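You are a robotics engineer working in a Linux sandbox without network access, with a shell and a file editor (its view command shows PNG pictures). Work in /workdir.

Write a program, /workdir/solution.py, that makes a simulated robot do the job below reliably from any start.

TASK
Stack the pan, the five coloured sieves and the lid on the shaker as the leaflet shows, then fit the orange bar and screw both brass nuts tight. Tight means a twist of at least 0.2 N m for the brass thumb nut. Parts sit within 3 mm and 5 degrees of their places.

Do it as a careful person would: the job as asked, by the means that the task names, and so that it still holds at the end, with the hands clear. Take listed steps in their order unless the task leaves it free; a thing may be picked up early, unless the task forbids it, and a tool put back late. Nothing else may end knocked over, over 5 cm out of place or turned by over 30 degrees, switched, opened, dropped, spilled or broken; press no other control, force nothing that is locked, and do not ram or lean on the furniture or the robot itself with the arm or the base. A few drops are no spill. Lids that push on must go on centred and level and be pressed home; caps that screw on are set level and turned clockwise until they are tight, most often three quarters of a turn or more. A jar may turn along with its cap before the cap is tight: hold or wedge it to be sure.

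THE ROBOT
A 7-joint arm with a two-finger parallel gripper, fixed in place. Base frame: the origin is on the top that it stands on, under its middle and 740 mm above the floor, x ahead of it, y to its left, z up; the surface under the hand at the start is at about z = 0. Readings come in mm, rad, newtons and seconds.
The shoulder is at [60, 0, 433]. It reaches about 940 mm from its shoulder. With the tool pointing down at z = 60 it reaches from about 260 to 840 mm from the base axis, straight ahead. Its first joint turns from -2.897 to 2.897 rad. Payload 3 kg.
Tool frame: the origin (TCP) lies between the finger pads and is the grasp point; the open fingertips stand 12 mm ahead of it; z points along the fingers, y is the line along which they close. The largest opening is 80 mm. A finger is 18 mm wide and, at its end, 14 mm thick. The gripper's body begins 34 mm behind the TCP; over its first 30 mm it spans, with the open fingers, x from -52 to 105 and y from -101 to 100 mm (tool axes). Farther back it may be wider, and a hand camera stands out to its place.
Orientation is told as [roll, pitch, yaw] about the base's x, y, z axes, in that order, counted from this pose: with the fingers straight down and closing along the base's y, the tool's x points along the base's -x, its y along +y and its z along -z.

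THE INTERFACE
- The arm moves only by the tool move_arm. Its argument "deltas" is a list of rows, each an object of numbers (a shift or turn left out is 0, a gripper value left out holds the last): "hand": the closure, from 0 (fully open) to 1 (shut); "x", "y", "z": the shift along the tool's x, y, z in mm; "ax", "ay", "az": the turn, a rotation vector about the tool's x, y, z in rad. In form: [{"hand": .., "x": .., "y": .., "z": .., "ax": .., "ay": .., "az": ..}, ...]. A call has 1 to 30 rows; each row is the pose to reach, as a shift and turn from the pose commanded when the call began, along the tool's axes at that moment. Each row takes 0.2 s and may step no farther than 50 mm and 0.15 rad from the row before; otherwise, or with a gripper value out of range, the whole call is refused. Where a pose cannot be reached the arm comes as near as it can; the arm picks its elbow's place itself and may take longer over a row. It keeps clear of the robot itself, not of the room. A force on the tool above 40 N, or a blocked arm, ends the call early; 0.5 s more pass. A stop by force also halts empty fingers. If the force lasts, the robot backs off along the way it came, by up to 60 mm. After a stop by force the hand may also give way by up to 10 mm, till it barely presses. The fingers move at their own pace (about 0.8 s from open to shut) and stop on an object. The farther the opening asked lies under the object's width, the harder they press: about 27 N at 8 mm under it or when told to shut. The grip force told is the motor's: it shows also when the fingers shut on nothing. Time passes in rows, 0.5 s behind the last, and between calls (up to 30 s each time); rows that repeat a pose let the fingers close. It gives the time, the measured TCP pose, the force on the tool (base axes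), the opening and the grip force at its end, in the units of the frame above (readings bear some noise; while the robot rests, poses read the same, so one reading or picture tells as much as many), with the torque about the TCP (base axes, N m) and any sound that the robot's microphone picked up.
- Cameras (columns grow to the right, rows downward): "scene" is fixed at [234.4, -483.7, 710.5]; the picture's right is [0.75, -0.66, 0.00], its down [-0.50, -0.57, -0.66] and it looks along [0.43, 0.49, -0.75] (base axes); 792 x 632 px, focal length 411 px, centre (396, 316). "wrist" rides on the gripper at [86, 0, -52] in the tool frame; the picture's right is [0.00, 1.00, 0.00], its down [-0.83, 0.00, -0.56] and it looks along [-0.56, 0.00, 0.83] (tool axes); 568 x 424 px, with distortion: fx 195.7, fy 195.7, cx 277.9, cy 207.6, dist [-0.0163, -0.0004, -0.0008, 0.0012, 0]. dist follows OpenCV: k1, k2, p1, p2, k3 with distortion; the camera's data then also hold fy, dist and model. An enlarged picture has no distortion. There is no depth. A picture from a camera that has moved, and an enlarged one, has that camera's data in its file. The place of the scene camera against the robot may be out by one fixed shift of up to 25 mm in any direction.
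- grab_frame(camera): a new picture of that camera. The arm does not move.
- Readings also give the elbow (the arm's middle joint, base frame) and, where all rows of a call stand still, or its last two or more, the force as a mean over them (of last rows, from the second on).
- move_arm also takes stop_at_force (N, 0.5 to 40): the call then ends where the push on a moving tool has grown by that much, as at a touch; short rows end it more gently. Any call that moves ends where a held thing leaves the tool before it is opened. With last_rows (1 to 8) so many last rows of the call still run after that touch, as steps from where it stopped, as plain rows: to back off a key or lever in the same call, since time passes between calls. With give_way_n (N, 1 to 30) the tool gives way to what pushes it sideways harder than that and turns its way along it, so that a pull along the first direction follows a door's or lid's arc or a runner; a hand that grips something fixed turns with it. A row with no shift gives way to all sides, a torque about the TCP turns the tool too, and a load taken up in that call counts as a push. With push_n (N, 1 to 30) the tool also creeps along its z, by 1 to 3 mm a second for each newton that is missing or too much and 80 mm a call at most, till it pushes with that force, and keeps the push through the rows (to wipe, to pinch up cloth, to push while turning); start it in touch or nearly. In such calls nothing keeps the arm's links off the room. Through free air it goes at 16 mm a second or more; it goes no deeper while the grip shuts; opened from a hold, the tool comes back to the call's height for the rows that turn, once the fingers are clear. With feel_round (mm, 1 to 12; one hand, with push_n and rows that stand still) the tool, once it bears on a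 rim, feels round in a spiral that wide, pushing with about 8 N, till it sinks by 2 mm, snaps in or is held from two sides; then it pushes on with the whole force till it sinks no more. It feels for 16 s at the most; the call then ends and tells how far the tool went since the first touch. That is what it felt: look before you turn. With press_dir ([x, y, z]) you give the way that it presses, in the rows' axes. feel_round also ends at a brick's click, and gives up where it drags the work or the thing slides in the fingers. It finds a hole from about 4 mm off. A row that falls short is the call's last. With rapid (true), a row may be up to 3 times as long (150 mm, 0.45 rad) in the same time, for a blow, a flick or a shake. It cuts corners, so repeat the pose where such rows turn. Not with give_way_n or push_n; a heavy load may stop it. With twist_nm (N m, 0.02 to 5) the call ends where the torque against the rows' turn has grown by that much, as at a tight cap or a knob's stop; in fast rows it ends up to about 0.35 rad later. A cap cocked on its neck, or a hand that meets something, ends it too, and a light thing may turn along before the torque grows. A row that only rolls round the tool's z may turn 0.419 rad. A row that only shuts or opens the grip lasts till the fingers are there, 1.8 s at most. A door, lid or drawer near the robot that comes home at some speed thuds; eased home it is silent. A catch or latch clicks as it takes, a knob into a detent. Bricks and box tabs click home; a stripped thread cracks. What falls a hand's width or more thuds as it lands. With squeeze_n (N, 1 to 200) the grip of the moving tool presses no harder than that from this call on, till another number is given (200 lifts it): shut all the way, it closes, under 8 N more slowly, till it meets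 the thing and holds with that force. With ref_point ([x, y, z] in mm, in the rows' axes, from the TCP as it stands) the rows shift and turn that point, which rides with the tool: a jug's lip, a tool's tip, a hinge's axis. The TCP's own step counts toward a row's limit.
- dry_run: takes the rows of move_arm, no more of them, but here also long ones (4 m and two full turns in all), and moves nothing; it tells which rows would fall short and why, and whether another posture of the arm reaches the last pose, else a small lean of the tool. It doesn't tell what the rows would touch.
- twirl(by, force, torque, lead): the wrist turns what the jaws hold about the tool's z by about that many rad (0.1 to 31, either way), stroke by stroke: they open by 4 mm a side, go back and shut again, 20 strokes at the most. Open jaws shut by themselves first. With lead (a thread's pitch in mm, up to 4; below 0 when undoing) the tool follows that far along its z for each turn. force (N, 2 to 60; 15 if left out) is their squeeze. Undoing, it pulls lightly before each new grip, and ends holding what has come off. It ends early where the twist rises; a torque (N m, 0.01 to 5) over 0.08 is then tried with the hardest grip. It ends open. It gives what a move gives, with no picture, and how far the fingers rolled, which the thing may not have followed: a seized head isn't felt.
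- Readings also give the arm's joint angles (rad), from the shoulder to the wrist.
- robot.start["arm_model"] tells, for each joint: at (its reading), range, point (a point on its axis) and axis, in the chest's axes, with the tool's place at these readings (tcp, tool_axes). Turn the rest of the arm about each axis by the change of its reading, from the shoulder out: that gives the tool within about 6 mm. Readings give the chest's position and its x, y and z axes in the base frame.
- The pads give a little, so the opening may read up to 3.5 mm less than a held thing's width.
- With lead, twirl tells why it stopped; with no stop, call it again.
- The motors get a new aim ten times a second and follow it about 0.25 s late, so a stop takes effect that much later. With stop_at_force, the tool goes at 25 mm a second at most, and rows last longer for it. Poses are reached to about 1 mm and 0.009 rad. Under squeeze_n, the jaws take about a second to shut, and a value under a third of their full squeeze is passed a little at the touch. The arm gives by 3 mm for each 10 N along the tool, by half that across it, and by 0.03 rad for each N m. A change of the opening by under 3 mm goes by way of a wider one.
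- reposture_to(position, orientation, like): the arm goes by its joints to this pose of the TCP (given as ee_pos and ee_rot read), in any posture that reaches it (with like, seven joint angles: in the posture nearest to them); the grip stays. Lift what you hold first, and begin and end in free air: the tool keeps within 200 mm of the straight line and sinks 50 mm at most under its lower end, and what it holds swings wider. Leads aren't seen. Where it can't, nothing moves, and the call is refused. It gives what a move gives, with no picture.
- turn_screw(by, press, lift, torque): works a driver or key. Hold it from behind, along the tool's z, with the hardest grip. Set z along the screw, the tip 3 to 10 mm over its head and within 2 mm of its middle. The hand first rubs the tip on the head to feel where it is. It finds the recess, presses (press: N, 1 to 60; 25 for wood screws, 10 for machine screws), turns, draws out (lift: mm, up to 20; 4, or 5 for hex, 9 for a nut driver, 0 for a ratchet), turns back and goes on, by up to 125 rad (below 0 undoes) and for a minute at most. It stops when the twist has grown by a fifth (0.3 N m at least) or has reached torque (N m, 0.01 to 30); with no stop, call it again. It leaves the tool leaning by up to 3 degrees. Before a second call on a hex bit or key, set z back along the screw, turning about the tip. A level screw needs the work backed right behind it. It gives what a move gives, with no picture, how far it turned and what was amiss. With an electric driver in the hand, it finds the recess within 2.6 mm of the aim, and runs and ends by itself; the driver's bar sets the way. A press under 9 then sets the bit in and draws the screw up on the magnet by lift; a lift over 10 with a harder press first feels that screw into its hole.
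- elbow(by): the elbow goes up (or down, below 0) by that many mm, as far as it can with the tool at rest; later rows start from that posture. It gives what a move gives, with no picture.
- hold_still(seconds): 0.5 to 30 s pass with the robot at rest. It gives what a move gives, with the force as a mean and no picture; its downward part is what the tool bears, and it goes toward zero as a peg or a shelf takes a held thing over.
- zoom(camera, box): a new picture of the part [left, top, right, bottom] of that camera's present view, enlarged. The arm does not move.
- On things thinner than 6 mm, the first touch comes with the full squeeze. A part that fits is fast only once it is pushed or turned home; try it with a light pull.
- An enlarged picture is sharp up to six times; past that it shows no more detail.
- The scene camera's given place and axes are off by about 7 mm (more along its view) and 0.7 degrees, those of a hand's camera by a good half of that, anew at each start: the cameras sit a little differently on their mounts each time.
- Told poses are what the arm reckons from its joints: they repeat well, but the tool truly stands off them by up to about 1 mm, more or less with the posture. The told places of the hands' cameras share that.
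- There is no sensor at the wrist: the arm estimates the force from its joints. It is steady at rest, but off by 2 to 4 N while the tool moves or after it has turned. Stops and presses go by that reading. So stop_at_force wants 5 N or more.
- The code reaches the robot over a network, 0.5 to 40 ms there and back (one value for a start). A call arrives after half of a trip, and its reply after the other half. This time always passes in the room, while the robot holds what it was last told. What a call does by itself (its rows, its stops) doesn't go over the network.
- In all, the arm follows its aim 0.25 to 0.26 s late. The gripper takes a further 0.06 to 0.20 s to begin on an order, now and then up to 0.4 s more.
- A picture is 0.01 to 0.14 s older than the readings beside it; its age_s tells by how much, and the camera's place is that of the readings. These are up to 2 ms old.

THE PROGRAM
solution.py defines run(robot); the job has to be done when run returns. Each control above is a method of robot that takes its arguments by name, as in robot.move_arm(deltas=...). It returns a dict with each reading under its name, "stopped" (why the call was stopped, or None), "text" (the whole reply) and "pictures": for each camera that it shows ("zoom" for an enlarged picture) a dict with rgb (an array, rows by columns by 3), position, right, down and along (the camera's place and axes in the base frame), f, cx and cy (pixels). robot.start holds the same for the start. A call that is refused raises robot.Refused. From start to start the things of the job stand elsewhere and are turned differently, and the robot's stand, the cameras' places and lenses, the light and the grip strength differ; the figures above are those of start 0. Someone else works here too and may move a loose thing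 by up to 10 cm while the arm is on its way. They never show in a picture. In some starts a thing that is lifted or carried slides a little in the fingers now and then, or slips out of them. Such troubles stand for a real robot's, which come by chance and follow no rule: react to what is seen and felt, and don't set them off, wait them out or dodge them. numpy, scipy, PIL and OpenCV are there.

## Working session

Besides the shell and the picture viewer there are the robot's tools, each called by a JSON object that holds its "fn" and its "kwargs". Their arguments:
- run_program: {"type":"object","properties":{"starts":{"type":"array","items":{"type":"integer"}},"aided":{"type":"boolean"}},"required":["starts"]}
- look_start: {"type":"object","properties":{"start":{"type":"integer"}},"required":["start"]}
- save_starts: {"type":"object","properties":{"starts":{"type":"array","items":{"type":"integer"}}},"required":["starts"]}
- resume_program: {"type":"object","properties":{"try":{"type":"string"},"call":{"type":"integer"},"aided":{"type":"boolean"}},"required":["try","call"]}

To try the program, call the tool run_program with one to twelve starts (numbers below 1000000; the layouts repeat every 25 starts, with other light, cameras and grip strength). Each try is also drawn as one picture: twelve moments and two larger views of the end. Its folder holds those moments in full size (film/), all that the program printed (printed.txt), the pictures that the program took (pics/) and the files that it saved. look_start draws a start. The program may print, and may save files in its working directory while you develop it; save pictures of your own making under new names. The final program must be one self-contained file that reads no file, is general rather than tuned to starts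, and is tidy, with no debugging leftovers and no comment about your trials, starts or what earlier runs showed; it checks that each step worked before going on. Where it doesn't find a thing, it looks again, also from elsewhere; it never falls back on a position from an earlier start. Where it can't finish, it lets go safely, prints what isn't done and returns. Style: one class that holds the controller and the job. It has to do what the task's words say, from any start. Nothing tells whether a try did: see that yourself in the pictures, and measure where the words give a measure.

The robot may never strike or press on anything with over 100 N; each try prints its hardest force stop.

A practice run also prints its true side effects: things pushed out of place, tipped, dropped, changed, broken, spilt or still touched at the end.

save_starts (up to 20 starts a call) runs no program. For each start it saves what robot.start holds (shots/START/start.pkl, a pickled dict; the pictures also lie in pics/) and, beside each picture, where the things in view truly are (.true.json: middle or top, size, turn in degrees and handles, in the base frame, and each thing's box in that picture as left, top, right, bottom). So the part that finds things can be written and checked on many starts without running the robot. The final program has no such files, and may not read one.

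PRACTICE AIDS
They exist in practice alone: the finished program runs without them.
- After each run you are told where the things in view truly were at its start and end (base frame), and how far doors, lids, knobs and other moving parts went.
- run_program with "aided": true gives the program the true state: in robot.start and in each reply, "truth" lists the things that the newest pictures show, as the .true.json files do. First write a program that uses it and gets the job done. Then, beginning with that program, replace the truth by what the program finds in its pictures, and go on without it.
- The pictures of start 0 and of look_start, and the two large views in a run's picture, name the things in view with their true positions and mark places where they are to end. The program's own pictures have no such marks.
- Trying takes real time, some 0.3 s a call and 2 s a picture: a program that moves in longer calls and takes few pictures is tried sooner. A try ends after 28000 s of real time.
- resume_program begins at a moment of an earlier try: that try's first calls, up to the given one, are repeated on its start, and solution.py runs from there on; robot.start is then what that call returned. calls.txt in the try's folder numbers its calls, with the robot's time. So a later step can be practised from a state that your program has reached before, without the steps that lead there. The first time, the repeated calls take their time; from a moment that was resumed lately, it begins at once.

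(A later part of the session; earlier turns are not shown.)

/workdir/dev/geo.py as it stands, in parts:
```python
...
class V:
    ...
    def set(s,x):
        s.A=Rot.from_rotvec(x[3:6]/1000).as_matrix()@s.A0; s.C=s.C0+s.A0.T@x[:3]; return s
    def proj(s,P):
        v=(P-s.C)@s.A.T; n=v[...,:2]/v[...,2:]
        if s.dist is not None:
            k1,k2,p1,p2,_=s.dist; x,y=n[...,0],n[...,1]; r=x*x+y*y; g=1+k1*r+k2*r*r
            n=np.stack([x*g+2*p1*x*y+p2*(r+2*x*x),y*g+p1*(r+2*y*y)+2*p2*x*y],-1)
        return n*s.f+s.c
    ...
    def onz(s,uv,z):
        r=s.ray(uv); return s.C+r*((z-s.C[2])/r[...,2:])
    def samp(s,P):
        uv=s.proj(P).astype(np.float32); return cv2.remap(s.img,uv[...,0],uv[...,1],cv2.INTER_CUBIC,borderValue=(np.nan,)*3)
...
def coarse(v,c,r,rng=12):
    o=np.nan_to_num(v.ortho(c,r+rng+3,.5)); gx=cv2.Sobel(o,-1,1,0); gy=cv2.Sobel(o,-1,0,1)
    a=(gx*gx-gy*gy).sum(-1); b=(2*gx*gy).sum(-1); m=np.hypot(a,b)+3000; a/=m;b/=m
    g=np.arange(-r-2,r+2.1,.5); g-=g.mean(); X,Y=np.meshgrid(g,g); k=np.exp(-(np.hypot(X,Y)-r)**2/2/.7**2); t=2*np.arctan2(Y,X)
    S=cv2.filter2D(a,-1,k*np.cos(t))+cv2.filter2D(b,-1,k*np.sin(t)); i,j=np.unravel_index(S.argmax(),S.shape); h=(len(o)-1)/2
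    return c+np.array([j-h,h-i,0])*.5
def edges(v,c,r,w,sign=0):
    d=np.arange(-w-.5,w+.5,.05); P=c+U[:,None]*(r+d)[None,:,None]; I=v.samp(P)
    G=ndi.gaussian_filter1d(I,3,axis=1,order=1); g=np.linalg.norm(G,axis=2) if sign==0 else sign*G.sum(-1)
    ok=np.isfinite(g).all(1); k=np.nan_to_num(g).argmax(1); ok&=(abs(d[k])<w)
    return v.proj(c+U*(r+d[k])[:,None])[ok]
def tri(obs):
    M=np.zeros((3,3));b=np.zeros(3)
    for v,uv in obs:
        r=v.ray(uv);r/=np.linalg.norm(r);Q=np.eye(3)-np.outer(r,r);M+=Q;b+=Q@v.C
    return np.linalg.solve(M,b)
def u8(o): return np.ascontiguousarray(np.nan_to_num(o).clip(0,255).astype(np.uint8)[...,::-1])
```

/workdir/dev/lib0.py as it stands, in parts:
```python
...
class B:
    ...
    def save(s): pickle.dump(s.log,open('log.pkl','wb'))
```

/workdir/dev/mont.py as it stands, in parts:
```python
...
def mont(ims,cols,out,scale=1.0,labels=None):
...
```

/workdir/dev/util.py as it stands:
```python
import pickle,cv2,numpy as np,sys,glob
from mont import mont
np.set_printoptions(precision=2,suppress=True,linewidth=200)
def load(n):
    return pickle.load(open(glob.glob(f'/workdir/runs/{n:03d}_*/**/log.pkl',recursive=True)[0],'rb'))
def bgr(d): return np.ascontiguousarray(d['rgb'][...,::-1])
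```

{"fn": "run_program", "kwargs": {"starts": [0]}}

```text
start 0: the program ran to its end; ended at 62 s after 56 calls; force stops 0; side effects: none; picture: runs/005_start0/film.png
truly, at the start (base frame, mm): sieve pan middle [783.0, -360.0, 15.0], turned -37.0 degrees; blue sieve middle [342.0, -127.0, 15.0], turned -66.0 degrees; green sieve middle [471.0, -380.0, 15.0], turned 76.0 degrees; yellow sieve middle [466.0, -35.0, 15.0], turned -47.0 degrees; red sieve middle [368.0, -300.0, 15.0], turned -70.0 degrees; black sieve middle [359.0, 67.0, 15.0], turned -6.0 degrees; sieve lid middle [684.0, -278.0, 14.0], turned -150.0 degrees; clamp bar middle [587.0, -116.0, 6.0], turned -73.0 degrees; brass thumb nut middle [592.0, -399.0, 7.0], turned -113.0 degrees; brass thumb nut middle [630.0, -445.0, 7.0], turned -101.0 degrees; sieve leaflet middle [715.0, 40.0, 133.0], turned -41.0 degrees
truly, at the end (base frame, mm): sieve pan middle [783.0, -360.0, 15.0], turned -37.0 degrees; blue sieve middle [342.0, -127.0, 15.0], turned -66.0 degrees; green sieve middle [471.0, -380.0, 15.0], turned 76.0 degrees; yellow sieve middle [466.0, -35.0, 15.0], turned -47.0 degrees; red sieve middle [368.0, -300.0, 15.0], turned -70.0 degrees; black sieve middle [359.0, 67.0, 15.0], turned -6.0 degrees; sieve lid middle [684.0, -278.0, 14.0], turned -150.0 degrees; clamp bar middle [587.0, -116.0, 6.0], turned -73.0 degrees; brass thumb nut middle [592.0, -399.0, 7.0], turned -113.0 degrees; brass thumb nut middle [630.0, -445.0, 7.0], turned -101.0 degrees; sieve leaflet middle [715.0, 40.0, 133.0], turned -41.0 degrees
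yaw0 p [ 544.9 -215.4  319.7] err [-0.1 -0.1 -0.3] [0. 0. 0.] q [-0.15  0.1  -0.27  2.26  0.04  0.79 -0.45] F [-1.2 -0.4  0.9] T [ 0.12 -0.16  0.1 ] w 79.9
yaw-44 p [ 461.8 -173.6  309.7] err [-0.04  0.02 -0.3 ] [ 1.39  1.44 -0.06] q [-0.16 -0.14 -0.25  2.57 -0.05  0.7   0.4 ] F [ 0.2 -1.7  1.8] T [0.21 0.   0.07] w 79.9
yaw-90 p [ 405.  -214.9  319.4] err [ 0.   0.4 -0.6] [-5.    0.01 -2.2 ] q [-0.33 -0.26 -0.24  2.67 -0.1   0.72  1.09] F [-1.5 -2.   2.4] T [ 0.21 -0.39 -0.02] w 79.9
yaw46 p [ 463.3 -258.4  309.8] err [-0.02  0.06 -0.2 ] [-2.76 -2.38 -1.54] q [ 0.27 -0.03 -0.94  2.46  0.62  0.76 -1.94] F [-1.2  0.9  0.8] T [ 0.01  0.02 -0.08] w 79.9
yaw46 p [ 574.4 -142.8  329.7] err [-0.07  0.57 -0.3 ] [-2.91 -3.49  3.26] q [ 0.55  0.28 -0.75  2.06 -0.2   1.12 -0.9 ] F [-0.3  0.2 -1.3] T [ 0.01 -0.02  0.04] w 79.9
yaw46 p [ 504.8 -215.6  299.8] err [-0.2 -0.3 -0.2] [-2.83 -0.05  2.15] q [ 0.36  0.06 -0.81  2.4   0.06  0.7  -1.3 ] F [ 0.3  2.2 -0.7] T [0.06 0.08 0.06] w 79.9
yaw136 p [ 456.8 -293.9  320.4] err [-0.07  0.03  0.4 ] [-1.39 -1.44  0.35] q [ 0.2  -0.   -0.84  2.39 -0.    0.76 -3.01] F [ 1.7  3.2 -2. ] T [-0.05  0.43 -0.09] w 79.9
yaw170 p [ 504.6 -215.2  330. ] err [-0.4  0.1  0. ] [-4.29 -1.27 -4.06] q [ 0.29 -0.03 -0.74  2.38 -0.03  0.78 -3.39] F [ 0.4  1.7 -1.7] T [ 0.01  0.2  -0.05] w 79.9
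```

```bash
cd /workdir/dev; cat ../runs/005_start0/calls.txt | tr '\n' ';' | cut -c1-600; cat > t1.py <<'E'
from geo import *
L=load(4)+load(5)
M=Rot.from_matrix(np.array([[0,1,0],[-.8268,0,-.5626],[-.5626,0,.8268]])).as_matrix()
vs=[V(d) for d in L if d['tag']=='ring']
al=[V(d) for d in L if d['tag'] in('ring','red','nut','lid','bar')]
A=np.concatenate([np.c_[v.A0.T@M,np.eye(3)] for v in al]); y=np.concatenate([v.C0-v.d['p'] for v in al]); x=np.linalg.lstsq(A,y,rcond=None)[0]; print(x,(A@x-y).reshape(-1,3).T)
E=[]
for v in vs:
    c=coarse(v,np.array([505,-215,41.]),41.3,10)
    e=(edges(v,c,41.3,2,-1),edges(v,c,36.3,2,1))
    out=lambda e:np.einsum('ij,ij->i',v.onz(e,41)-c,v.onz(e,41)-v.C)>0
    E.append((e[0][out(e[0])],e[1][~out(e[1])]))
def res(x):
    return np.concatenate([(np.linalg.norm(v.set(x).onz(e,x[8])-x[6:9],axis=1)-r)*350/(v.C[2]-x[8]) for v,ee in zip(vs,E) for e,r in zip(ee,x[9:])]+[x[:3]/4*.5,x[3:6]/7*.5])
s=least_squares(res,np.r_[np.zeros(6),c,41,36],loss='soft_l1',f_scale=.2); print(s.x,np.median(abs(s.fun)))
for v,ee in zip(vs,E):
    v.set(s.x)
    print(least_squares(lambda c:np.concatenate([np.linalg.norm(v.onz(e,c[2])-c,axis=1)-r for e,r in zip(ee,s.x[9:])]),s.x[6:9],loss='soft_l1',f_scale=.1).x)
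np.save('he0.npy',s.x)
L=load(5)
mont([bgr(d) for d in L if d['tag'].startswith('rod')][:16],8,'a.png',.42)
mont([bgr(d) for d in L if d['tag'] in('red','nut','lid','bar')],4,'b.png',.7)
E
python3 t1.py
```

```text
1 2.3 s move_arm;2 2.4 s zoom;3 2.4 s zoom;4 2.4 s zoom;5 2.4 s zoom;6 4.8 s move_arm;7 4.8 s zoom;8 4.8 s zoom;9 4.8 s zoom;10 4.8 s zoom;11 7.2 s move_arm;12 7.2 s zoom;13 7.2 s zoom;14 7.2 s zoom;15 7.2 s zoom;16 12.2 s move_arm;17 12.2 s zoom;18 12.2 s zoom;19 12.2 s zoom;20 12.2 s zoom;21 14.9 s move_arm;22 14.9 s zoom;23 14.9 s zoom;24 15.0 s zoom;25 15.0 s zoom;26 16.7 s move_arm;27 16.7 s zoom;28 16.8 s zoom;29 16.8 s zoom;30 16.8 s zoom;31 20.5 s move_arm;32 20.5 s zoom;33 20.6 s zoom;34 20.6 s zoom;35 20.6 s zoom;36 22.5 s move_arm;37 22.5 s zoom;38 22.6 s zoom;39 22.6 s zoom;40 22.6
[ 86.38   0.04 -51.66  -0.71   0.32   1.38] [[ 0.11  0.02  0.04 -0.08 -0.18  0.14  0.11  0.08 -0.21  0.18  0.14  0.06  0.14 -0.    0.25 -0.15 -0.03 -0.09 -0.31 -0.29 -0.01  0.1 ]
 [ 0.17  0.   -0.03 -0.23 -0.03 -0.11  0.16 -0.04  0.24 -0.13 -0.09 -0.15 -0.02  0.05  0.04 -0.07  0.38  0.09 -0.07 -0.06 -0.27  0.18]
 [ 0.03  0.08 -0.12  0.07  0.12 -0.11 -0.37 -0.35  0.05  0.05 -0.01 -0.01  0.31 -0.04  0.27  0.08 -0.09  0.11 -0.13  0.29 -0.17 -0.05]]
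[   0.72   -0.24    0.45   -3.06   -7.41    3.37  504.9  -215.43   42.31   41.05   36.05] 0.0826224241138308
[ 504.68 -215.72   42.67]
[ 504.91 -215.5    42.34]
[ 504.94 -215.38   42.68]
[ 504.99 -215.31   42.36]
[ 505.01 -215.33   42.22]
[ 504.95 -215.32   42.07]
[ 504.79 -215.57   42.59]
[ 504.78 -215.32   42.76]
[ 504.79 -215.35   42.69]
[ 504.74 -215.21   42.26]
[ 504.86 -215.41   42.23]
[ 504.86 -215.38   42.44]
[ 504.87 -215.18   41.6 ]
[ 504.99 -215.53   42.1 ]
```

View /workdir/dev/a.png

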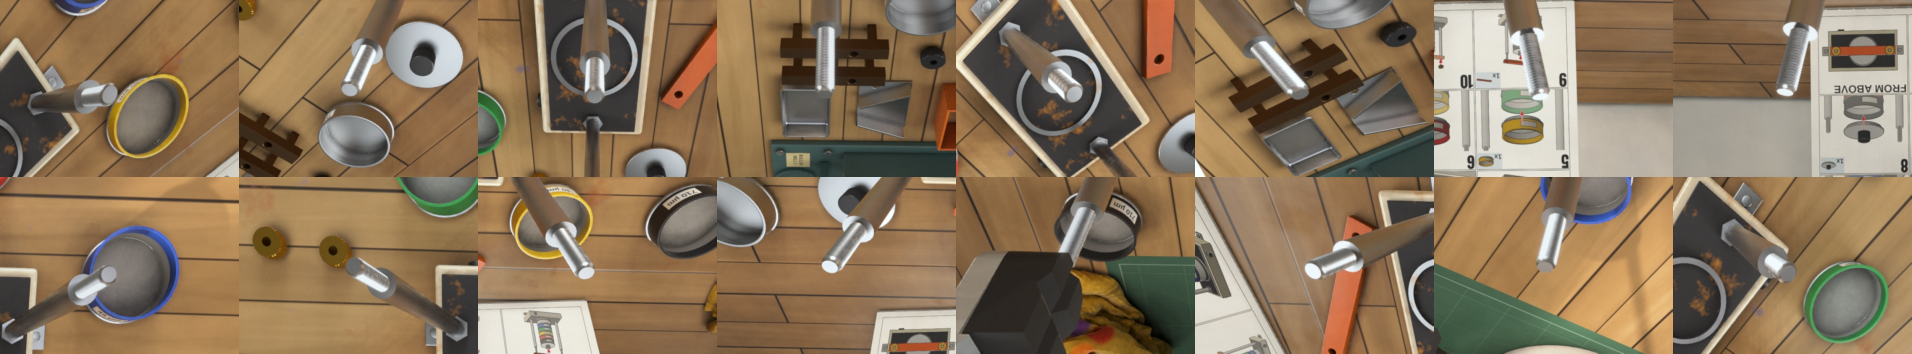

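View /workdir/dev/b.png

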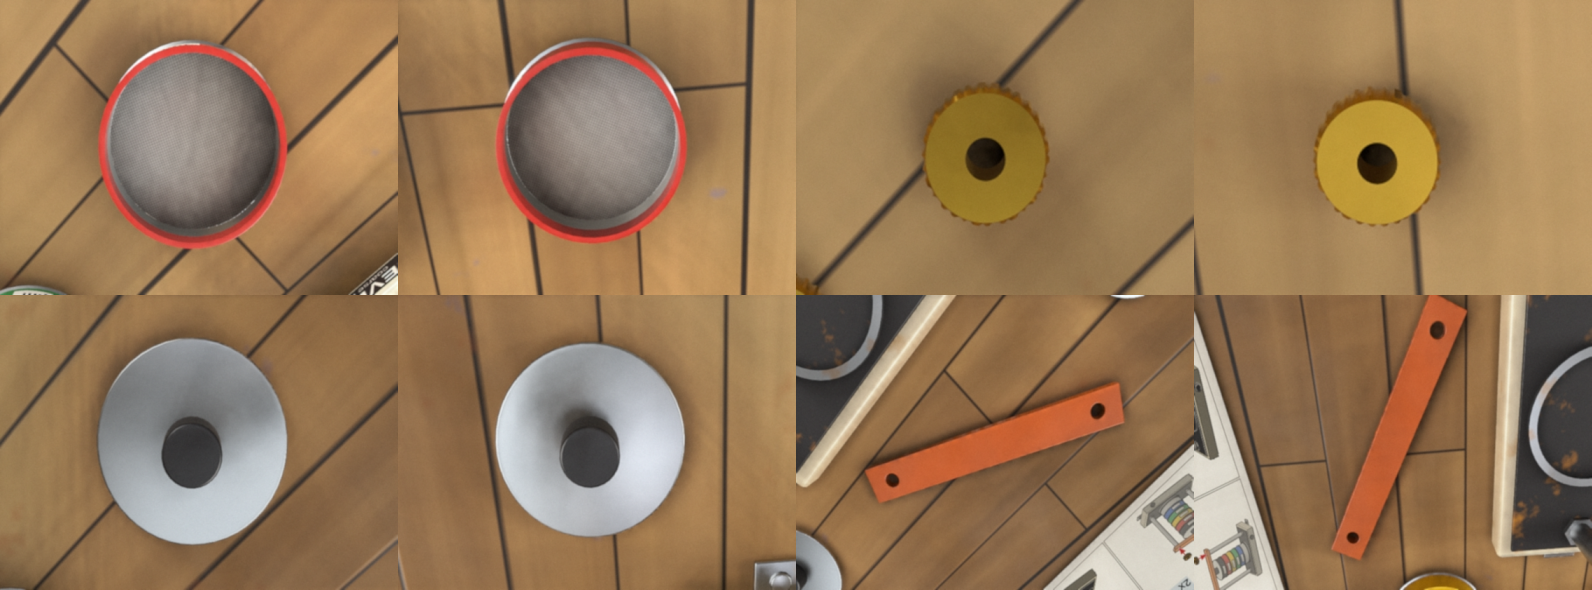

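```bash
cd /workdir/dev; cat > t2.py <<'E'
from geo import *
L=load(5); x=np.load('he0.npy')
def fit(v,c,r,w=1.5,rng=6,sign=0):
    c=np.array(c,float)
    if rng: c=coarse(v,c,r,rng)
    P=v.onz(edges(v,c,r,w,sign),c[2])
    s=least_squares(lambda y:np.linalg.norm(P[:,:2]-y[:2],axis=1)-y[2],[c[0],c[1],r],loss='cauchy',f_scale=.1); return s.x,np.median(abs(s.fun)).round(2)
for d in L:
    v=V(d,x)
    if d['tag']=='red':
        a=fit(v,[368,-300,30],37.5); print('red',a,fit(v,[*a[0][:2],30],35,1.5,0))
    if d['tag']=='nut':
        a=fit(v,[592,-399,14],4.2); print('nut',a,fit(v,[*a[0][:2],14],12.8,1,0))
    if d['tag']=='lid': print('lid',fit(v,[684,-278,9],39),fit(v,[684,-278,27],11))
    if d['tag']=='bar':
        u=np.array([np.cos(-1.274),np.sin(-1.274),0]); h=[fit(v,np.array([587,-116,12])+s*75*u,5) for s in(-1,1)]; print('bar',h,np.linalg.norm(h[0][0]-h[1][0]),(h[0][0]+h[1][0])/2)
R=[V(d,x) for d in L if d['tag'].startswith('rod')]
tips=[(110,96),(349,89),(595,95),(826,88),(1073,94),(1301,91),(1538,95),(1785,92),(109,274),(353,265),(587,271),(830,267),None,(1313,271),(1545,266),(1788,271)]
for s in (0,1):
    T=tri([(R[k],(np.array(tips[k])-[239*(k%8),177*(k//8)])/.42) for k in range(s,16,2) if tips[k]]); print(T)
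    ims=[]
    for k in (s+2,s+4,s+6,s+8,s+10):
        v=R[k]; n=v.C-T; n[2]=0; n/=np.linalg.norm(n); t=np.cross([0,0,1],n)
        a,z=np.meshgrid(np.arange(-10,10.01,.1),np.arange(250,195,-.1)); P=np.r_[T[:2],0]+a[...,None]*t+z[...,None]*[0,0,1]; o=u8(v.samp(P))
        for zz in range(200,250,10): cv2.line(o,(0,(250-zz)*10),(25,(250-zz)*10),(0,255,0)); cv2.putText(o,str(zz),(0,(250-zz)*10),0,.4,(0,255,0))
        for aa in (-8,-4,4,8): o[::6,100+aa*10]=(0,0,255)
        ims.append(o)
    if s==0: I=ims
mont(I+ims,10,'a.png',.9)
B=[V(d,x) for d in L if d['tag']=='base']
S=np.array([504.9,-215.4]); 
ims=[]
u=(T[:2]-S); print(np.linalg.norm(u),np.degrees(np.arctan2(u[1],u[0]))); u/=np.linalg.norm(u); w=np.array([-u[1],u[0]])
for k in (0,3,5,6):
    a,b=np.meshgrid(np.arange(-125,125.01,.333333),np.arange(70,-70.01,-.333333)); P=S+a[...,None]*u+b[...,None]*w
    o=u8(B[k].samp(np.dstack([P,0*a+38])))
    o[::30,15::30]=(0,255,0);o[1::30,15::30]=(0,255,0);o[::30,16::30]=(0,255,0); ims.append(o)
mont(ims,2,'b.png')
E
python3 t2.py
```

```text
red (array([ 367.19, -298.77,   37.36]), np.float64(0.26)) (array([ 366.49, -300.07,   34.96]), np.float64(0.12))
red (array([ 367.85, -301.47,   37.7 ]), np.float64(0.36)) (array([ 368.82, -301.42,   34.68]), np.float64(0.19))
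nut (array([ 591.71, -398.72,    4.13]), np.float64(0.02)) (array([ 591.69, -398.74,   12.47]), np.float64(0.08))
nut (array([ 591.5 , -398.13,    4.12]), np.float64(0.01)) (array([ 591.52, -398.14,   12.47]), np.float64(0.02))
lid (array([ 683.8 , -277.77,   38.65]), np.float64(0.07)) (array([ 683.68, -277.99,   11.81]), np.float64(0.05))
lid (array([ 683.76, -277.43,   38.62]), np.float64(0.11)) (array([ 683.53, -277.45,   11.59]), np.float64(0.08))
bar [(array([564.5 , -45.23,   4.68]), np.float64(0.07)), (array([ 608.79, -186.81,    4.65]), np.float64(0.08))] 148.34582458739038 [ 586.65 -116.02    4.66]
bar [(array([563.97, -45.36,   4.6 ]), np.float64(0.08)), (array([ 608.14, -186.74,    4.69]), np.float64(0.08))] 148.12640381038037 [ 586.05 -116.05    4.64]
[ 452.53 -163.18  237.07]
[ 557.46 -267.83  237.17]
74.23900461919014 -44.93383804567963
```

View /workdir/dev/a.png

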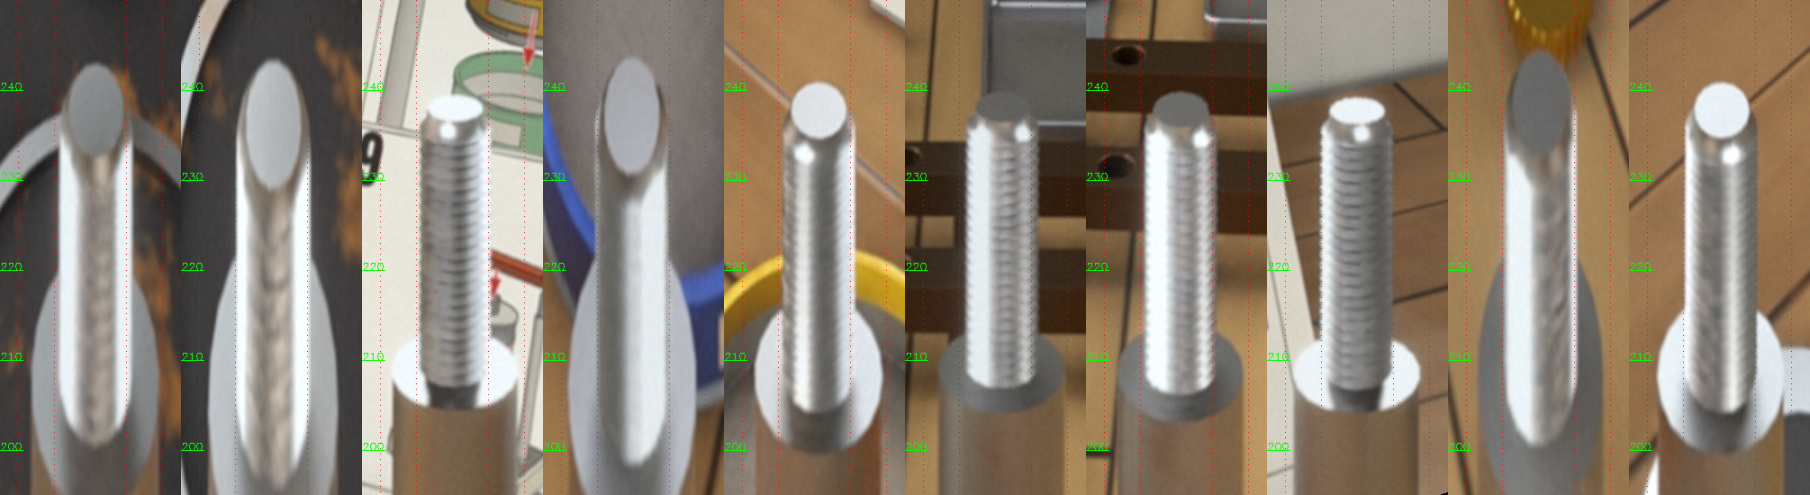

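View /workdir/dev/b.png

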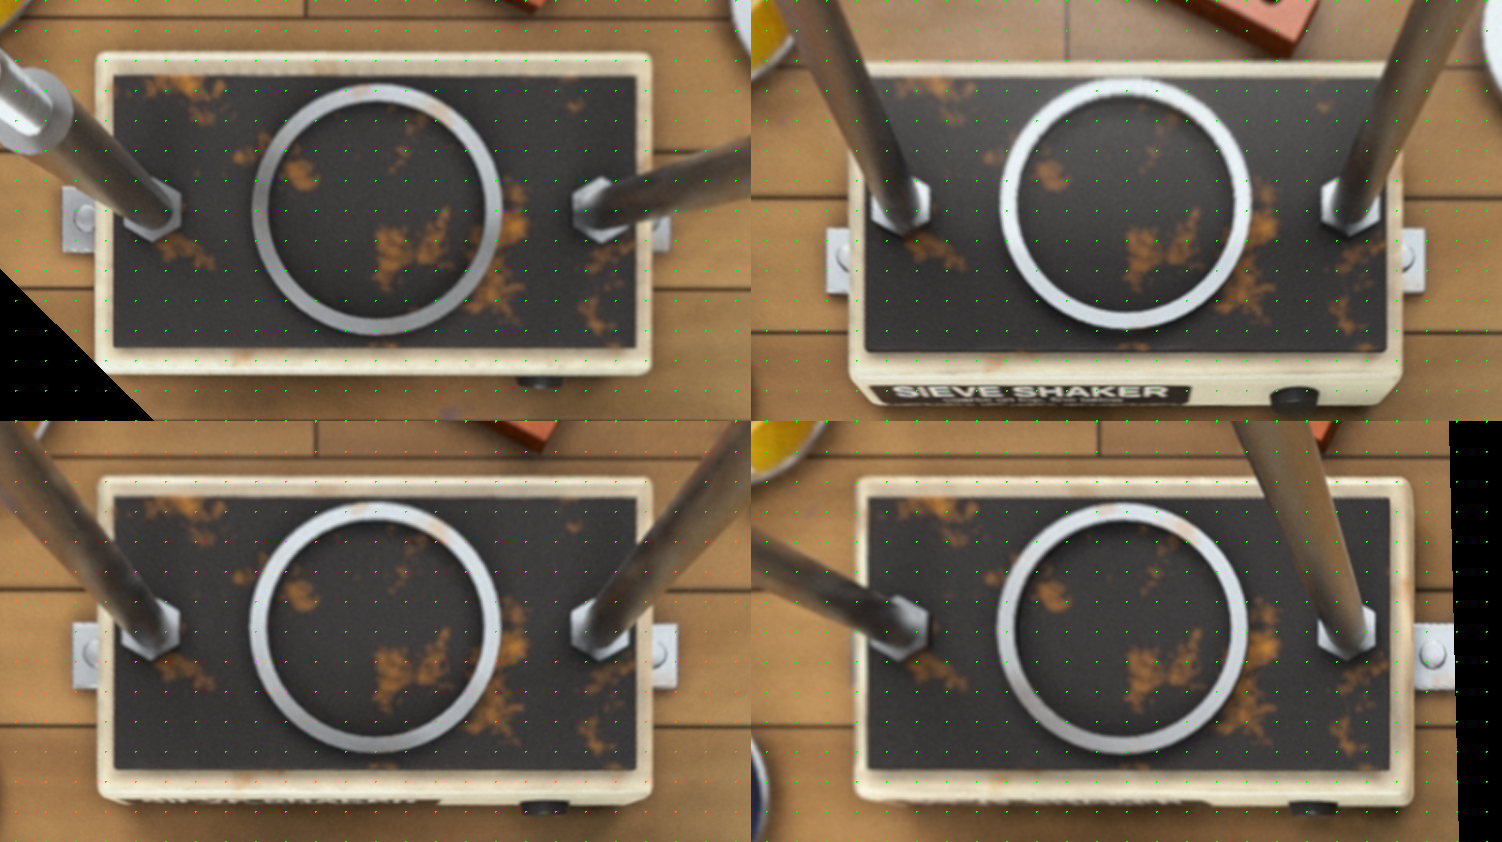

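```bash
cd /workdir/dev; cat > kin.py <<'E'
from geo import *
def rz(a): return Rot.from_euler('z',a).as_matrix()
DH=[(0,333,0),(0,0,-1),(0,316,1),(82.5,0,1),(-82.5,384,-1),(0,0,1),(88,0,1)]
def frames(q):
    th=[q[0],q[1],q[2],-q[3],q[4],np.pi-q[5],q[6]+np.pi/4]
    T=np.eye(4);T[:3,3]=[60,0,100];F=[]
    for (a,d,al),t in zip(DH,th):
        ca,sa=(1,0) if al==0 else (0,al); c,s=np.cos(t),np.sin(t)
        T=T@np.array([[c,-s,0,a],[s*ca,c*ca,-sa,-d*sa],[s*sa,c*sa,ca,d*ca],[0,0,0,1]]);F.append(T)
    E=np.eye(4);E[:3,:3]=rz(3*np.pi/4);E[2,3]=207;F.append(T@E);return F
SG=np.array([1,1,1,-1,1,-1,1])
def jac(F):
    p=F[-1][:3,3]; return np.array([np.r_[np.cross(f[:3,2],p-f[:3,3])/1000,f[:3,2]] for f in F[:7]]).T*SG
def track(q,p,R,W=np.ones(7),n=30):
    q=q.copy();F=frames(q);p0=F[-1][:3,3];R0=F[-1][:3,:3];w=Rot.from_matrix(R@R0.T).as_rotvec()
    for t in list(np.linspace(0,1,n))+[1,1]:
        F=frames(q);e=np.r_[(p0+(p-p0)*t-F[-1][:3,3])/1000,Rot.from_matrix(Rot.from_rotvec(w*t).as_matrix()@R0@F[-1][:3,:3].T).as_rotvec()]
        q+=W*(np.linalg.pinv(jac(F)*W)@e)
    return q
E
python3 -c "
from kin import *
np.set_printoptions(precision=3)
L=load(5); D=[L[0]]
for d in L:
    if abs(d['q']-D[-1]['q']).max()>.05: D.append(d)
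for a,b in zip(D,D[1:]):
    F=frames(b['q'])[-1]; print(F[:3,3]-b['p'],Rot.from_matrix(F[:3,:3]@b['R'].T).as_rotvec(),b['q'],track(a['q'],b['p'],b['R'])-b['q'])
"
```

```text
[0.68  0.425 0.201] [-0.002 -0.     0.002] [-0.159 -0.138 -0.251  2.574 -0.054  0.703  0.4  ] [-0.001 -0.001 -0.001  0.001  0.002  0.    -0.002]
[ 0.564 -0.315  0.493] [-0.    -0.     0.002] [-0.328 -0.255 -0.236  2.665 -0.096  0.724  1.086] [ 0.003 -0.001 -0.003  0.002 -0.001 -0.001  0.003]
[-0.682 -0.201 -0.396] [ 0.001  0.001 -0.001] [ 0.272 -0.028 -0.944  2.456  0.621  0.756 -1.943] [ 0.064 -0.003 -0.062 -0.001 -0.004 -0.002  0.003]
[-0.025 -0.179  0.102] [0.    0.    0.001] [ 0.553  0.284 -0.752  2.056 -0.195  1.119 -0.901] [-0.047 -0.011  0.051 -0.001 -0.018  0.003  0.015]
[ 0.134  0.03  -0.169] [ 0.     0.    -0.001] [ 0.363  0.056 -0.812  2.398  0.059  0.705 -1.297] [ 0.015 -0.    -0.015  0.001  0.    -0.    -0.002]
[-0.418 -0.584 -0.465] [ 0.001  0.001 -0.002] [ 0.202 -0.003 -0.841  2.386 -0.003  0.757 -3.009] [ 0.041 -0.002 -0.04   0.001 -0.003 -0.001  0.002]
[ 0.136  0.949 -0.127] [0.002 0.001 0.001] [ 0.29  -0.028 -0.738  2.379 -0.03   0.782 -3.391] [ 0.012 -0.    -0.014  0.    -0.002 -0.001  0.001]
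[ 0.504 -0.6    0.619] [-0.001 -0.001 -0.   ] [-0.049 -0.098 -0.684  2.539 -0.098  0.675 -0.656] [ 0.035 -0.003 -0.036  0.002 -0.007  0.     0.005]
[ 0.024  0.755 -0.196] [0.002 0.    0.001] [ 0.243 -0.26  -1.047  2.601 -0.346  0.702 -2.789] [-0.102  0.036  0.106  0.003  0.064 -0.014 -0.047]
[ 0.305  0.503 -0.347] [0.001 0.    0.001] [ 0.126  0.833 -0.972  1.573  0.735  1.14  -1.016] [-0.003 -0.004  0.004  0.001 -0.006 -0.003  0.003]
[0.42  0.379 0.334] [-0.001 -0.001  0.001] [-0.106  0.579 -0.625  1.721  0.398  0.969 -3.15 ] [ 0.011  0.006 -0.015 -0.002  0.012  0.005 -0.007]
[ 0.582 -0.055  0.311] [-0.    -0.001 -0.001] [ 0.251  0.862 -0.904  1.457  0.705  1.168 -0.764] [ 0.007  0.006 -0.012  0.001  0.01   0.005 -0.006]
[ 0.221  0.338 -0.873] [-0.     0.002  0.002] [ 0.068  0.627 -0.588  1.634  0.394  1.    -2.918] [-0.011 -0.007  0.014  0.002 -0.011 -0.004  0.007]
[-0.222  0.273 -0.054] [ 0.001 -0.    -0.001] [ 0.85   0.49  -1.11   2.105  0.578  0.89  -0.593] [-0.008 -0.007  0.009  0.    -0.01  -0.004  0.005]
[-0.051 -0.355  0.065] [ 0.001 -0.    -0.   ] [ 0.562  0.222 -0.787  2.231  0.229  0.77  -2.648] [ 0.009  0.002 -0.008 -0.     0.002  0.    -0.   ]
```

```bash
cd /workdir/dev; cat > t3.py <<'E'
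from kin import *
import json
L=load(4)
# link, lo, hi, corner radius
SOL=[(7,(-22,-102,-100),(22,102,-34),8),(7,(-52,-15,-92),(-20,15,-40),0),(7,(70,-13,-74),(105,13,-36),0),(7,(20,-6,-104),(75,6,-56),0),
(7,(-44,-44,-290),(44,44,-100),44),(7,(-32,-90,-145),(32,0,-100),8),(7,(-8,0,-128),(8,104,-100),0),
(5,(-48,-50,-45),(48,50,120),48),(5,(0,-51,-45),(88,70,56),0),
(4,(-42,55,-170),(42,125,0),30),(4,(-55,-55,-330),(55,75,-150),55),(3,(-56,-56,-56),(56,56,112),56)]
d3=[json.load(open(f'../runs/003_start0/pics/{k:03d}_zoom.json')) for k in (7,10,8)]
for d in d3: d['rgb']=np.zeros((3,3,3))
o=np.array([.7,-.3,-1.4])
obs=[(0,(120,48),[452.5,-163.2,237.3]),(0,(534,64),[557.5,-267.8,237.3]),(0,(168,76),[564.2,-45.3,13]),(0,(421,195),[608.5,-186.8,13]),(1,(167,750-506),[591.6,-398.4,15]),(1,(465,791-506),[629.5,-444.7,15]),(2,(779-634,234),[683.6,-277.7,28])]
s=least_squares(lambda x:np.r_[np.concatenate([V(d3[k],x).proj(np.array(P)+o)-np.array(uv)/.8 for k,uv,P in obs]),x/20],np.zeros(6)); print(s.x,s.fun)
ims=[]
for d in L:
    if d['tag']!='hand': continue
    v=V(d,s.x); im=bgr(d); F=frames(d['q'])
    for l,lo,hi,r in SOL:
        lo=np.array(lo);hi=np.array(hi);c=(lo+hi)/2;h=(hi-lo)/2
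        t=TH[::5]+.01; e=np.c_[np.cos(t),np.sin(t)]; xy=np.sign(e)*(h[:2]-r)+r*e
        P=np.concatenate([np.c_[xy,np.full(len(xy),z)] for z in(-h[2],h[2])])+c
        cv2.polylines(im,[cv2.convexHull(v.proj(P@F[l][:3,:3].T+F[l][:3,3]).astype(np.int32))],True,(0,0,255) if l==7 else (255,0,0),1,cv2.LINE_AA)
    ims.append(im)
mont(ims,3,'a.png',.7)
ims=[];lab=[]
for i in range(25):
  best=None
  for j in (i,i+25):
    if j>39: continue
    st=pickle.load(open(f'../shots/{j}/start.pkl','rb'))
    T=[t for c in('scene','wrist') for jj in (i,i+25) if jj<40 for t in json.load(open(f'../shots/{jj}/pics/000_{c}.true.json'))['things'] if t['name']=='sieve leaflet']
    if not T: continue
    t=T[0]; R=rz(np.radians(t['yaw'])); c=np.r_[t['centre'][:2],0]
    a,b=np.meshgrid(np.linspace(-220,220,300),np.linspace(310,-10,210)); P=c+np.dstack([a,-96+b*np.sin(.47),b*np.cos(.47)])@R.T
    for cam in('scene','wrist'):
        v=V(st['pictures'][cam]); uv=v.proj(P); o=v.samp(P); sc=cv2.contourArea(uv[[0,0,-1,-1],[0,-1,-1,0]].astype(np.float32),True)*np.isfinite(o).mean()**6
        if best is None or sc>best[0]: best=(sc,u8(o))
  if best: ims.append(best[1]);lab.append(i)
mont(ims,6,'b.png',1,lab)
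E
python3 t3.py
```

```text
[-7.15 -0.4  12.54 -2.89 -9.13 -9.24] [ 0.34  0.64  0.05 -0.6  -1.    0.27 -0.91  0.79 -1.29 -0.66  0.3   0.25  2.88 -0.08 -0.36 -0.02  0.63 -0.14 -0.46 -0.46]
```

View /workdir/dev/a.png

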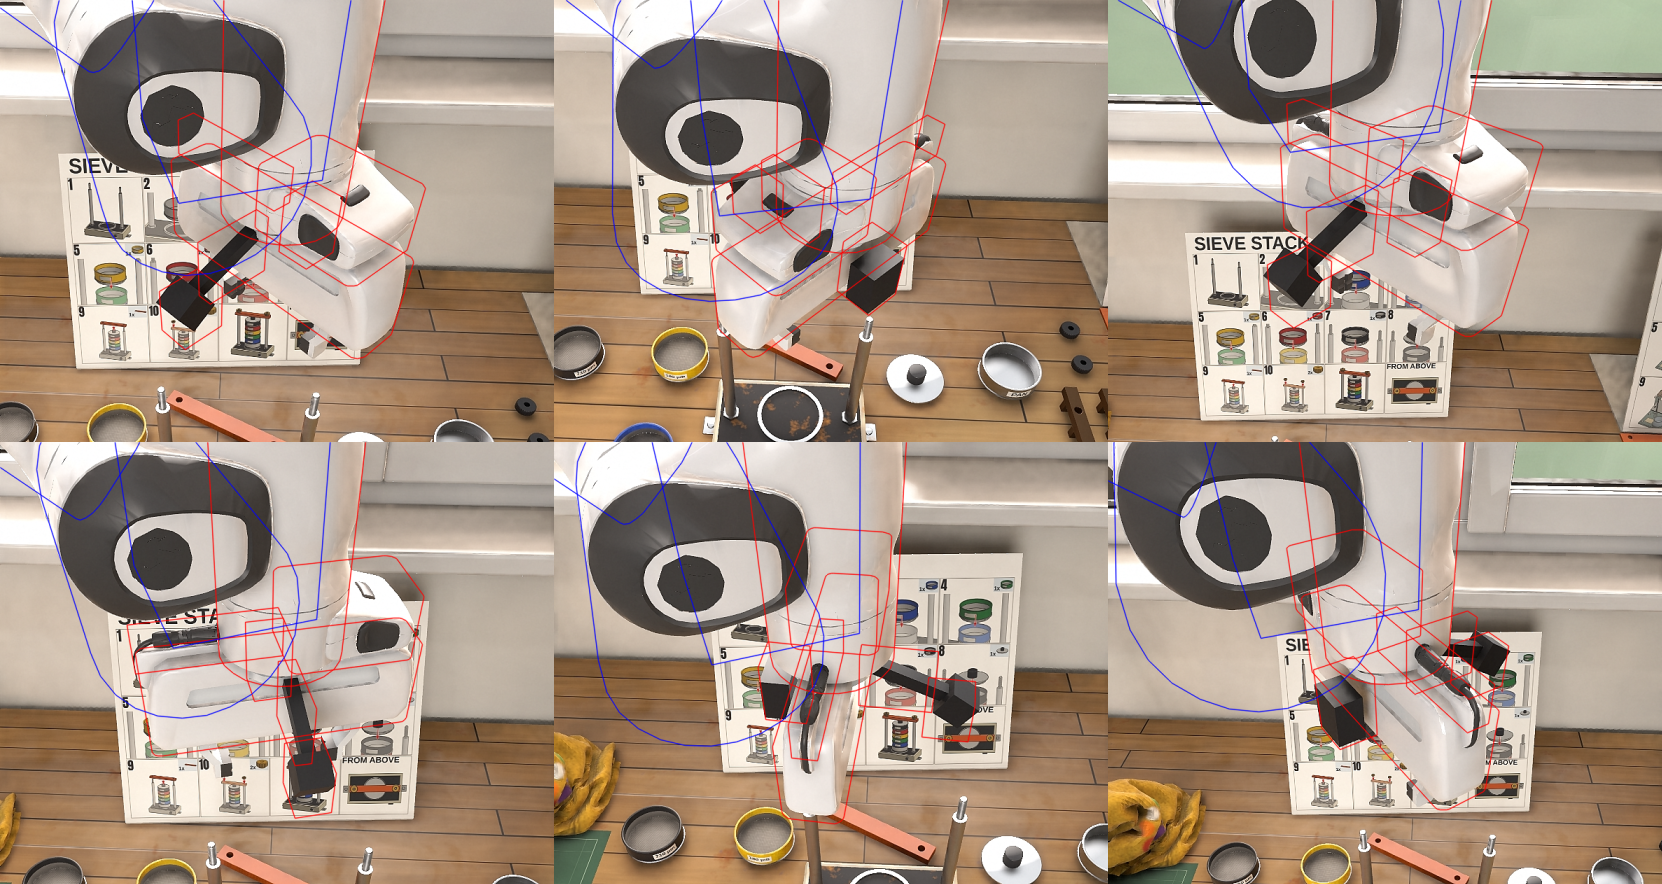

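View /workdir/dev/b.png

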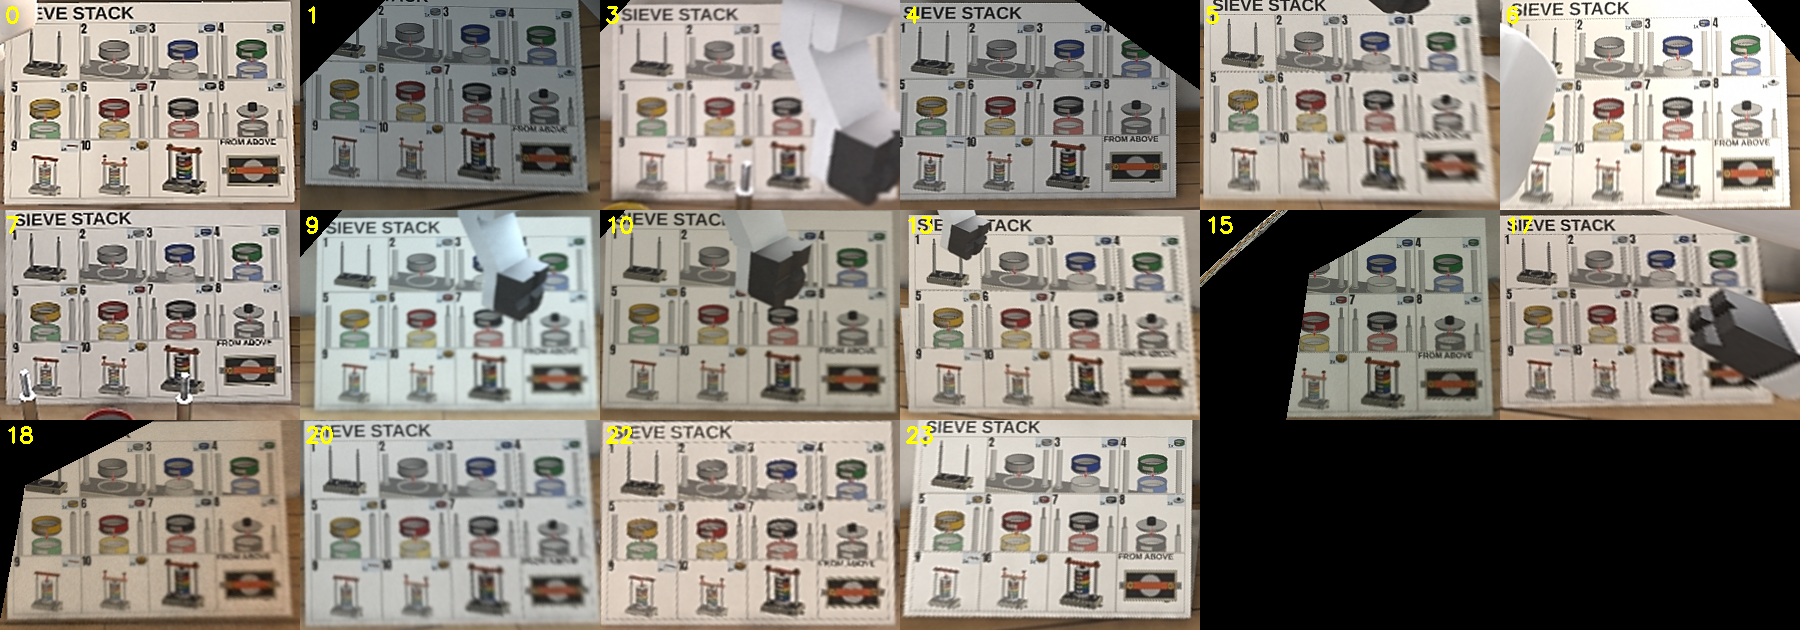

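```bash
cd /workdir/dev; cat > arm.py <<'E'
import numpy as np
from scipy.spatial.transform import Rotation as Rot
def rz(a):
    c,s=np.cos(a),np.sin(a); return np.array([[c,-s,0],[s,c,0],[0,0,1.]])
def ry(a):
    c,s=np.cos(a),np.sin(a); return np.array([[c,0,s],[0,1.,0],[-s,0,c]])
DOWN=np.diag([-1.,1.,-1.])
SH=np.array([60,0,433.])
DH=[(0,0,0),(0,0,-1),(0,316,1),(82.5,0,1),(-82.5,384,-1),(0,0,1),(88,207,1)]
SG=np.array([1,1,1,-1,1,-1,1]); OF=np.array([0,0,0,0,0,np.pi,np.pi])
LIM=np.array([[-2.86234, 2.86234], [-1.72788, 1.72788], [-2.86234, 2.86234], [0.10472, 3.03687], [-2.86234, 2.86234], [-0.57596, 3.12414], [-3.64774, 2.07694]])
def link(i,t):
    a,d,sa=DH[i]; ca=1-abs(sa); c,s=np.cos(t),np.sin(t)
    return np.array([[c,-s,0,a],[s*ca,c*ca,-sa,-d*sa],[s*sa,c*sa,ca,d*ca],[0,0,0,1.]])
def frames(q):
    T=np.eye(4);T[:3,3]=SH;F=[]
    for i,t in enumerate(SG*q+OF): T=T@link(i,t);F.append(T)
    return np.array(F)
def jac(F): return np.c_[np.cross(F[:,:3,2],F[6,:3,3]-F[:,:3,3])/1000,F[:,:3,2]].T*SG
def track(q,p,R,n=10):
    q=q.copy();F=frames(q);p0=F[-1][:3,3];R0=F[-1][:3,:3];w=Rot.from_matrix(R@R0.T).as_rotvec();Q=[]
    for t in list(np.linspace(0,1,n+1)[1:])+[1]:
        F=frames(q);e=np.r_[(p0+(p-p0)*t-F[-1][:3,3])/1000,Rot.from_matrix(Rot.from_rotvec(w*t).as_matrix()@R0@F[-1][:3,:3].T).as_rotvec()]
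        q=q+np.linalg.pinv(jac(F))@e;Q.append(q)
    return Q
def ik(p,R,swing):
    s=R.T@(SH-p); t7=swing-np.arctan2(-s[1],-s[0])
    T=np.eye(4);T[:3,:3]=R;T[:3,3]=p; T6=T@np.linalg.inv(link(6,t7)); v=T6[:3,:3].T@(SH-T6[:3,3])
    L1,L2=np.hypot(316,82.5),np.hypot(384,82.5); c=(L1*L1+L2*L2-v@v)/(2*L1*L2)
    if abs(c)>1: return []
    t4=np.arccos(c)-np.pi-np.arctan(82.5/316)-np.arctan(82.5/384); b=(82.5*np.sin(t4)-316*np.cos(t4)-384)/np.hypot(*v[:2])
    if abs(b)>1: return []
    out=[]
    for a in (np.arcsin(b),np.pi-np.arcsin(b)):
        t6=a-np.arctan2(v[1],v[0]); t5=np.arctan2(v[2],v[0]*np.cos(t6)-v[1]*np.sin(t6))
        R3=T6[:3,:3]@(link(3,t4)@link(4,t5)@link(5,t6))[:3,:3].T
        for g in (1,-1):
            t=[np.arctan2(g*R3[1,2],g*R3[0,2]),g*np.arccos(R3[2,2]),np.arctan2(g*R3[2,1],-g*R3[2,0]),t4,t5,t6,t7]
            m=LIM.mean(1); q=((t-OF)*SG-m+np.pi)%(2*np.pi)-np.pi+m
            if (q>LIM[:,0]+.05).all() and (q<LIM[:,1]-.05).all(): out.append(q)
    return out
SOL=[(6,(-22,-102,-100),(22,102,-34),8),(6,(-52,-17,-92),(-20,17,-38),0),(6,(70,-13,-76),(105,13,-36),0),(6,(20,-6,-104),(75,6,-56),0),
(6,(-44,-44,-290),(44,44,-100),44),(6,(-32,-90,-145),(32,0,-100),8),(6,(-8,0,-128),(8,104,-100),0),
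(5,(-48,-50,-125),(48,50,56),48),(5,(0,-51,-45),(60,70,52),0),
(4,(-42,45,-170),(42,125,0),30),(4,(-55,-55,-330),(55,75,-150),55),(3,(-56,-56,-112),(56,56,112),56)]
def clear(q,P):
    F=frames(q);out=[]
    for l,lo,hi,r in SOL:
        lo=np.array(lo);hi=np.array(hi); d=abs((P[:,:3]-F[l,:3,3])@F[l,:3,:3]-(lo+hi)/2)-(hi-lo)/2
        e=d[:,:2]+r; e=np.linalg.norm(e.clip(0),axis=1)+e.max(1).clip(None,0)-r
        out.append((np.hypot(e.clip(0),d[:,2].clip(0))+np.maximum(e,d[:,2]).clip(None,0)-P[:,3]).min())
    return np.array(out)
E
python3 -c "
from arm import *
np.set_printoptions(precision=2,suppress=True,linewidth=200)
S=np.array([505.6,-215.7,0])
for ang in (-45,-35,-26):
  a=np.radians(ang);u=rz(a)[:,0]
  P=np.array([np.r_[(S+s*74*u)[:2],z,7 if z<205 else 4] for s in(-1,1) for z in np.arange(233,40,-6)])
  for name,offs,z in(('dia',[0],65),('dia',[0],89),('rim',[-36,36],65)):
    res=[]
    for o in offs:
      for yaw in range(-180,180,10):
        R=rz(a+np.radians(yaw))@DOWN;p=S+[0,0,z]+o*R[:,1]
        for sw in range(-60,61,6):
          for q in ik(p,R,np.radians(sw)):
            assert abs(frames(q)[6,:3,3]-p).max()<.01
            if frames(q)[3,2,3]<350: continue
            c=clear(q,P);res.append((round(c.min(),1),-abs(sw),sw,o,yaw,c.argmin(),q))
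    res.sort(key=lambda r:r[:2],reverse=True); print(ang,name,z,res[0]); 
    r=[r for r in res if r[0]>8]
    if r: print('     least swing',max(r,key=lambda r:(r[1],r[0])))
"
```

```text
-45 dia 65 (np.float64(17.7), -48, 48, 0, -140, np.int64(5), array([-1.31,  0.89,  0.71,  2.2 , -1.26,  0.56, -2.67]))
     least swing (np.float64(12.1), -42, 42, 0, -150, np.int64(7), array([-1.1 ,  0.77,  0.51,  2.22, -1.04,  0.4 , -2.6 ]))
-45 dia 89 (np.float64(17.7), -42, 42, 0, -140, np.int64(5), array([-1.21,  0.75,  0.62,  2.25, -1.06,  0.47, -2.77]))
     least swing (np.float64(9.3), -24, 24, 0, -150, np.int64(8), array([-0.8 ,  0.61,  0.26,  2.31, -0.57,  0.28, -2.91]))
-45 rim 65 (np.float64(16.0), -30, 30, -36, 0, np.int64(2), array([-0.89,  0.67,  0.25,  2.3 , -0.71,  0.24,  0.79]))
     least swing (np.float64(9.6), -12, 12, 36, 160, np.int64(7), array([-0.63,  0.63,  0.07,  2.37, -0.28,  0.15, -2.31]))
-35 dia 65 (np.float64(8.5), -48, 48, 0, -150, np.int64(7), array([-1.31,  0.89,  0.71,  2.2 , -1.26,  0.56, -2.67]))
     least swing (np.float64(8.5), -48, 48, 0, -150, np.int64(7), array([-1.31,  0.89,  0.71,  2.2 , -1.26,  0.56, -2.67]))
-35 dia 89 (np.float64(17.0), -48, 48, 0, -140, np.int64(8), array([-1.44,  0.9 ,  0.84,  2.22, -1.28,  0.66, -2.84]))
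     least swing (np.float64(8.1), -30, 30, 0, -150, np.int64(8), array([-0.92,  0.64,  0.36,  2.29, -0.72,  0.32, -2.98]))
-35 rim 65 (np.float64(16.0), -42, 42, -36, 0, np.int64(2), array([-1.16,  0.76,  0.49,  2.24, -1.03,  0.39,  0.82]))
     least swing (np.float64(10.5), -24, 24, 36, 160, np.int64(1), array([-0.78,  0.65,  0.17,  2.34, -0.56,  0.19, -2.28]))
-26 dia 65 (np.float64(1.5), -48, 48, 0, -160, np.int64(7), array([-1.31,  0.89,  0.71,  2.2 , -1.26,  0.56, -2.65]))
-26 dia 89 (np.float64(11.7), -48, 48, 0, -150, np.int64(8), array([-1.44,  0.9 ,  0.84,  2.22, -1.28,  0.66, -2.82]))
     least swing (np.float64(8.9), -42, 42, 0, -150, np.int64(8), array([-1.21,  0.75,  0.62,  2.25, -1.06,  0.47, -2.93]))
-26 rim 65 (np.float64(16.0), -42, -42, 36, 0, np.int64(2), array([ 0.27,  0.78, -0.51,  2.22,  1.04,  0.41, -0.66]))
     least swing (np.float64(8.3), -30, -30, 36, -20, np.int64(7), array([ 0.03,  0.72, -0.31,  2.22,  0.72,  0.3 , -0.11]))
```

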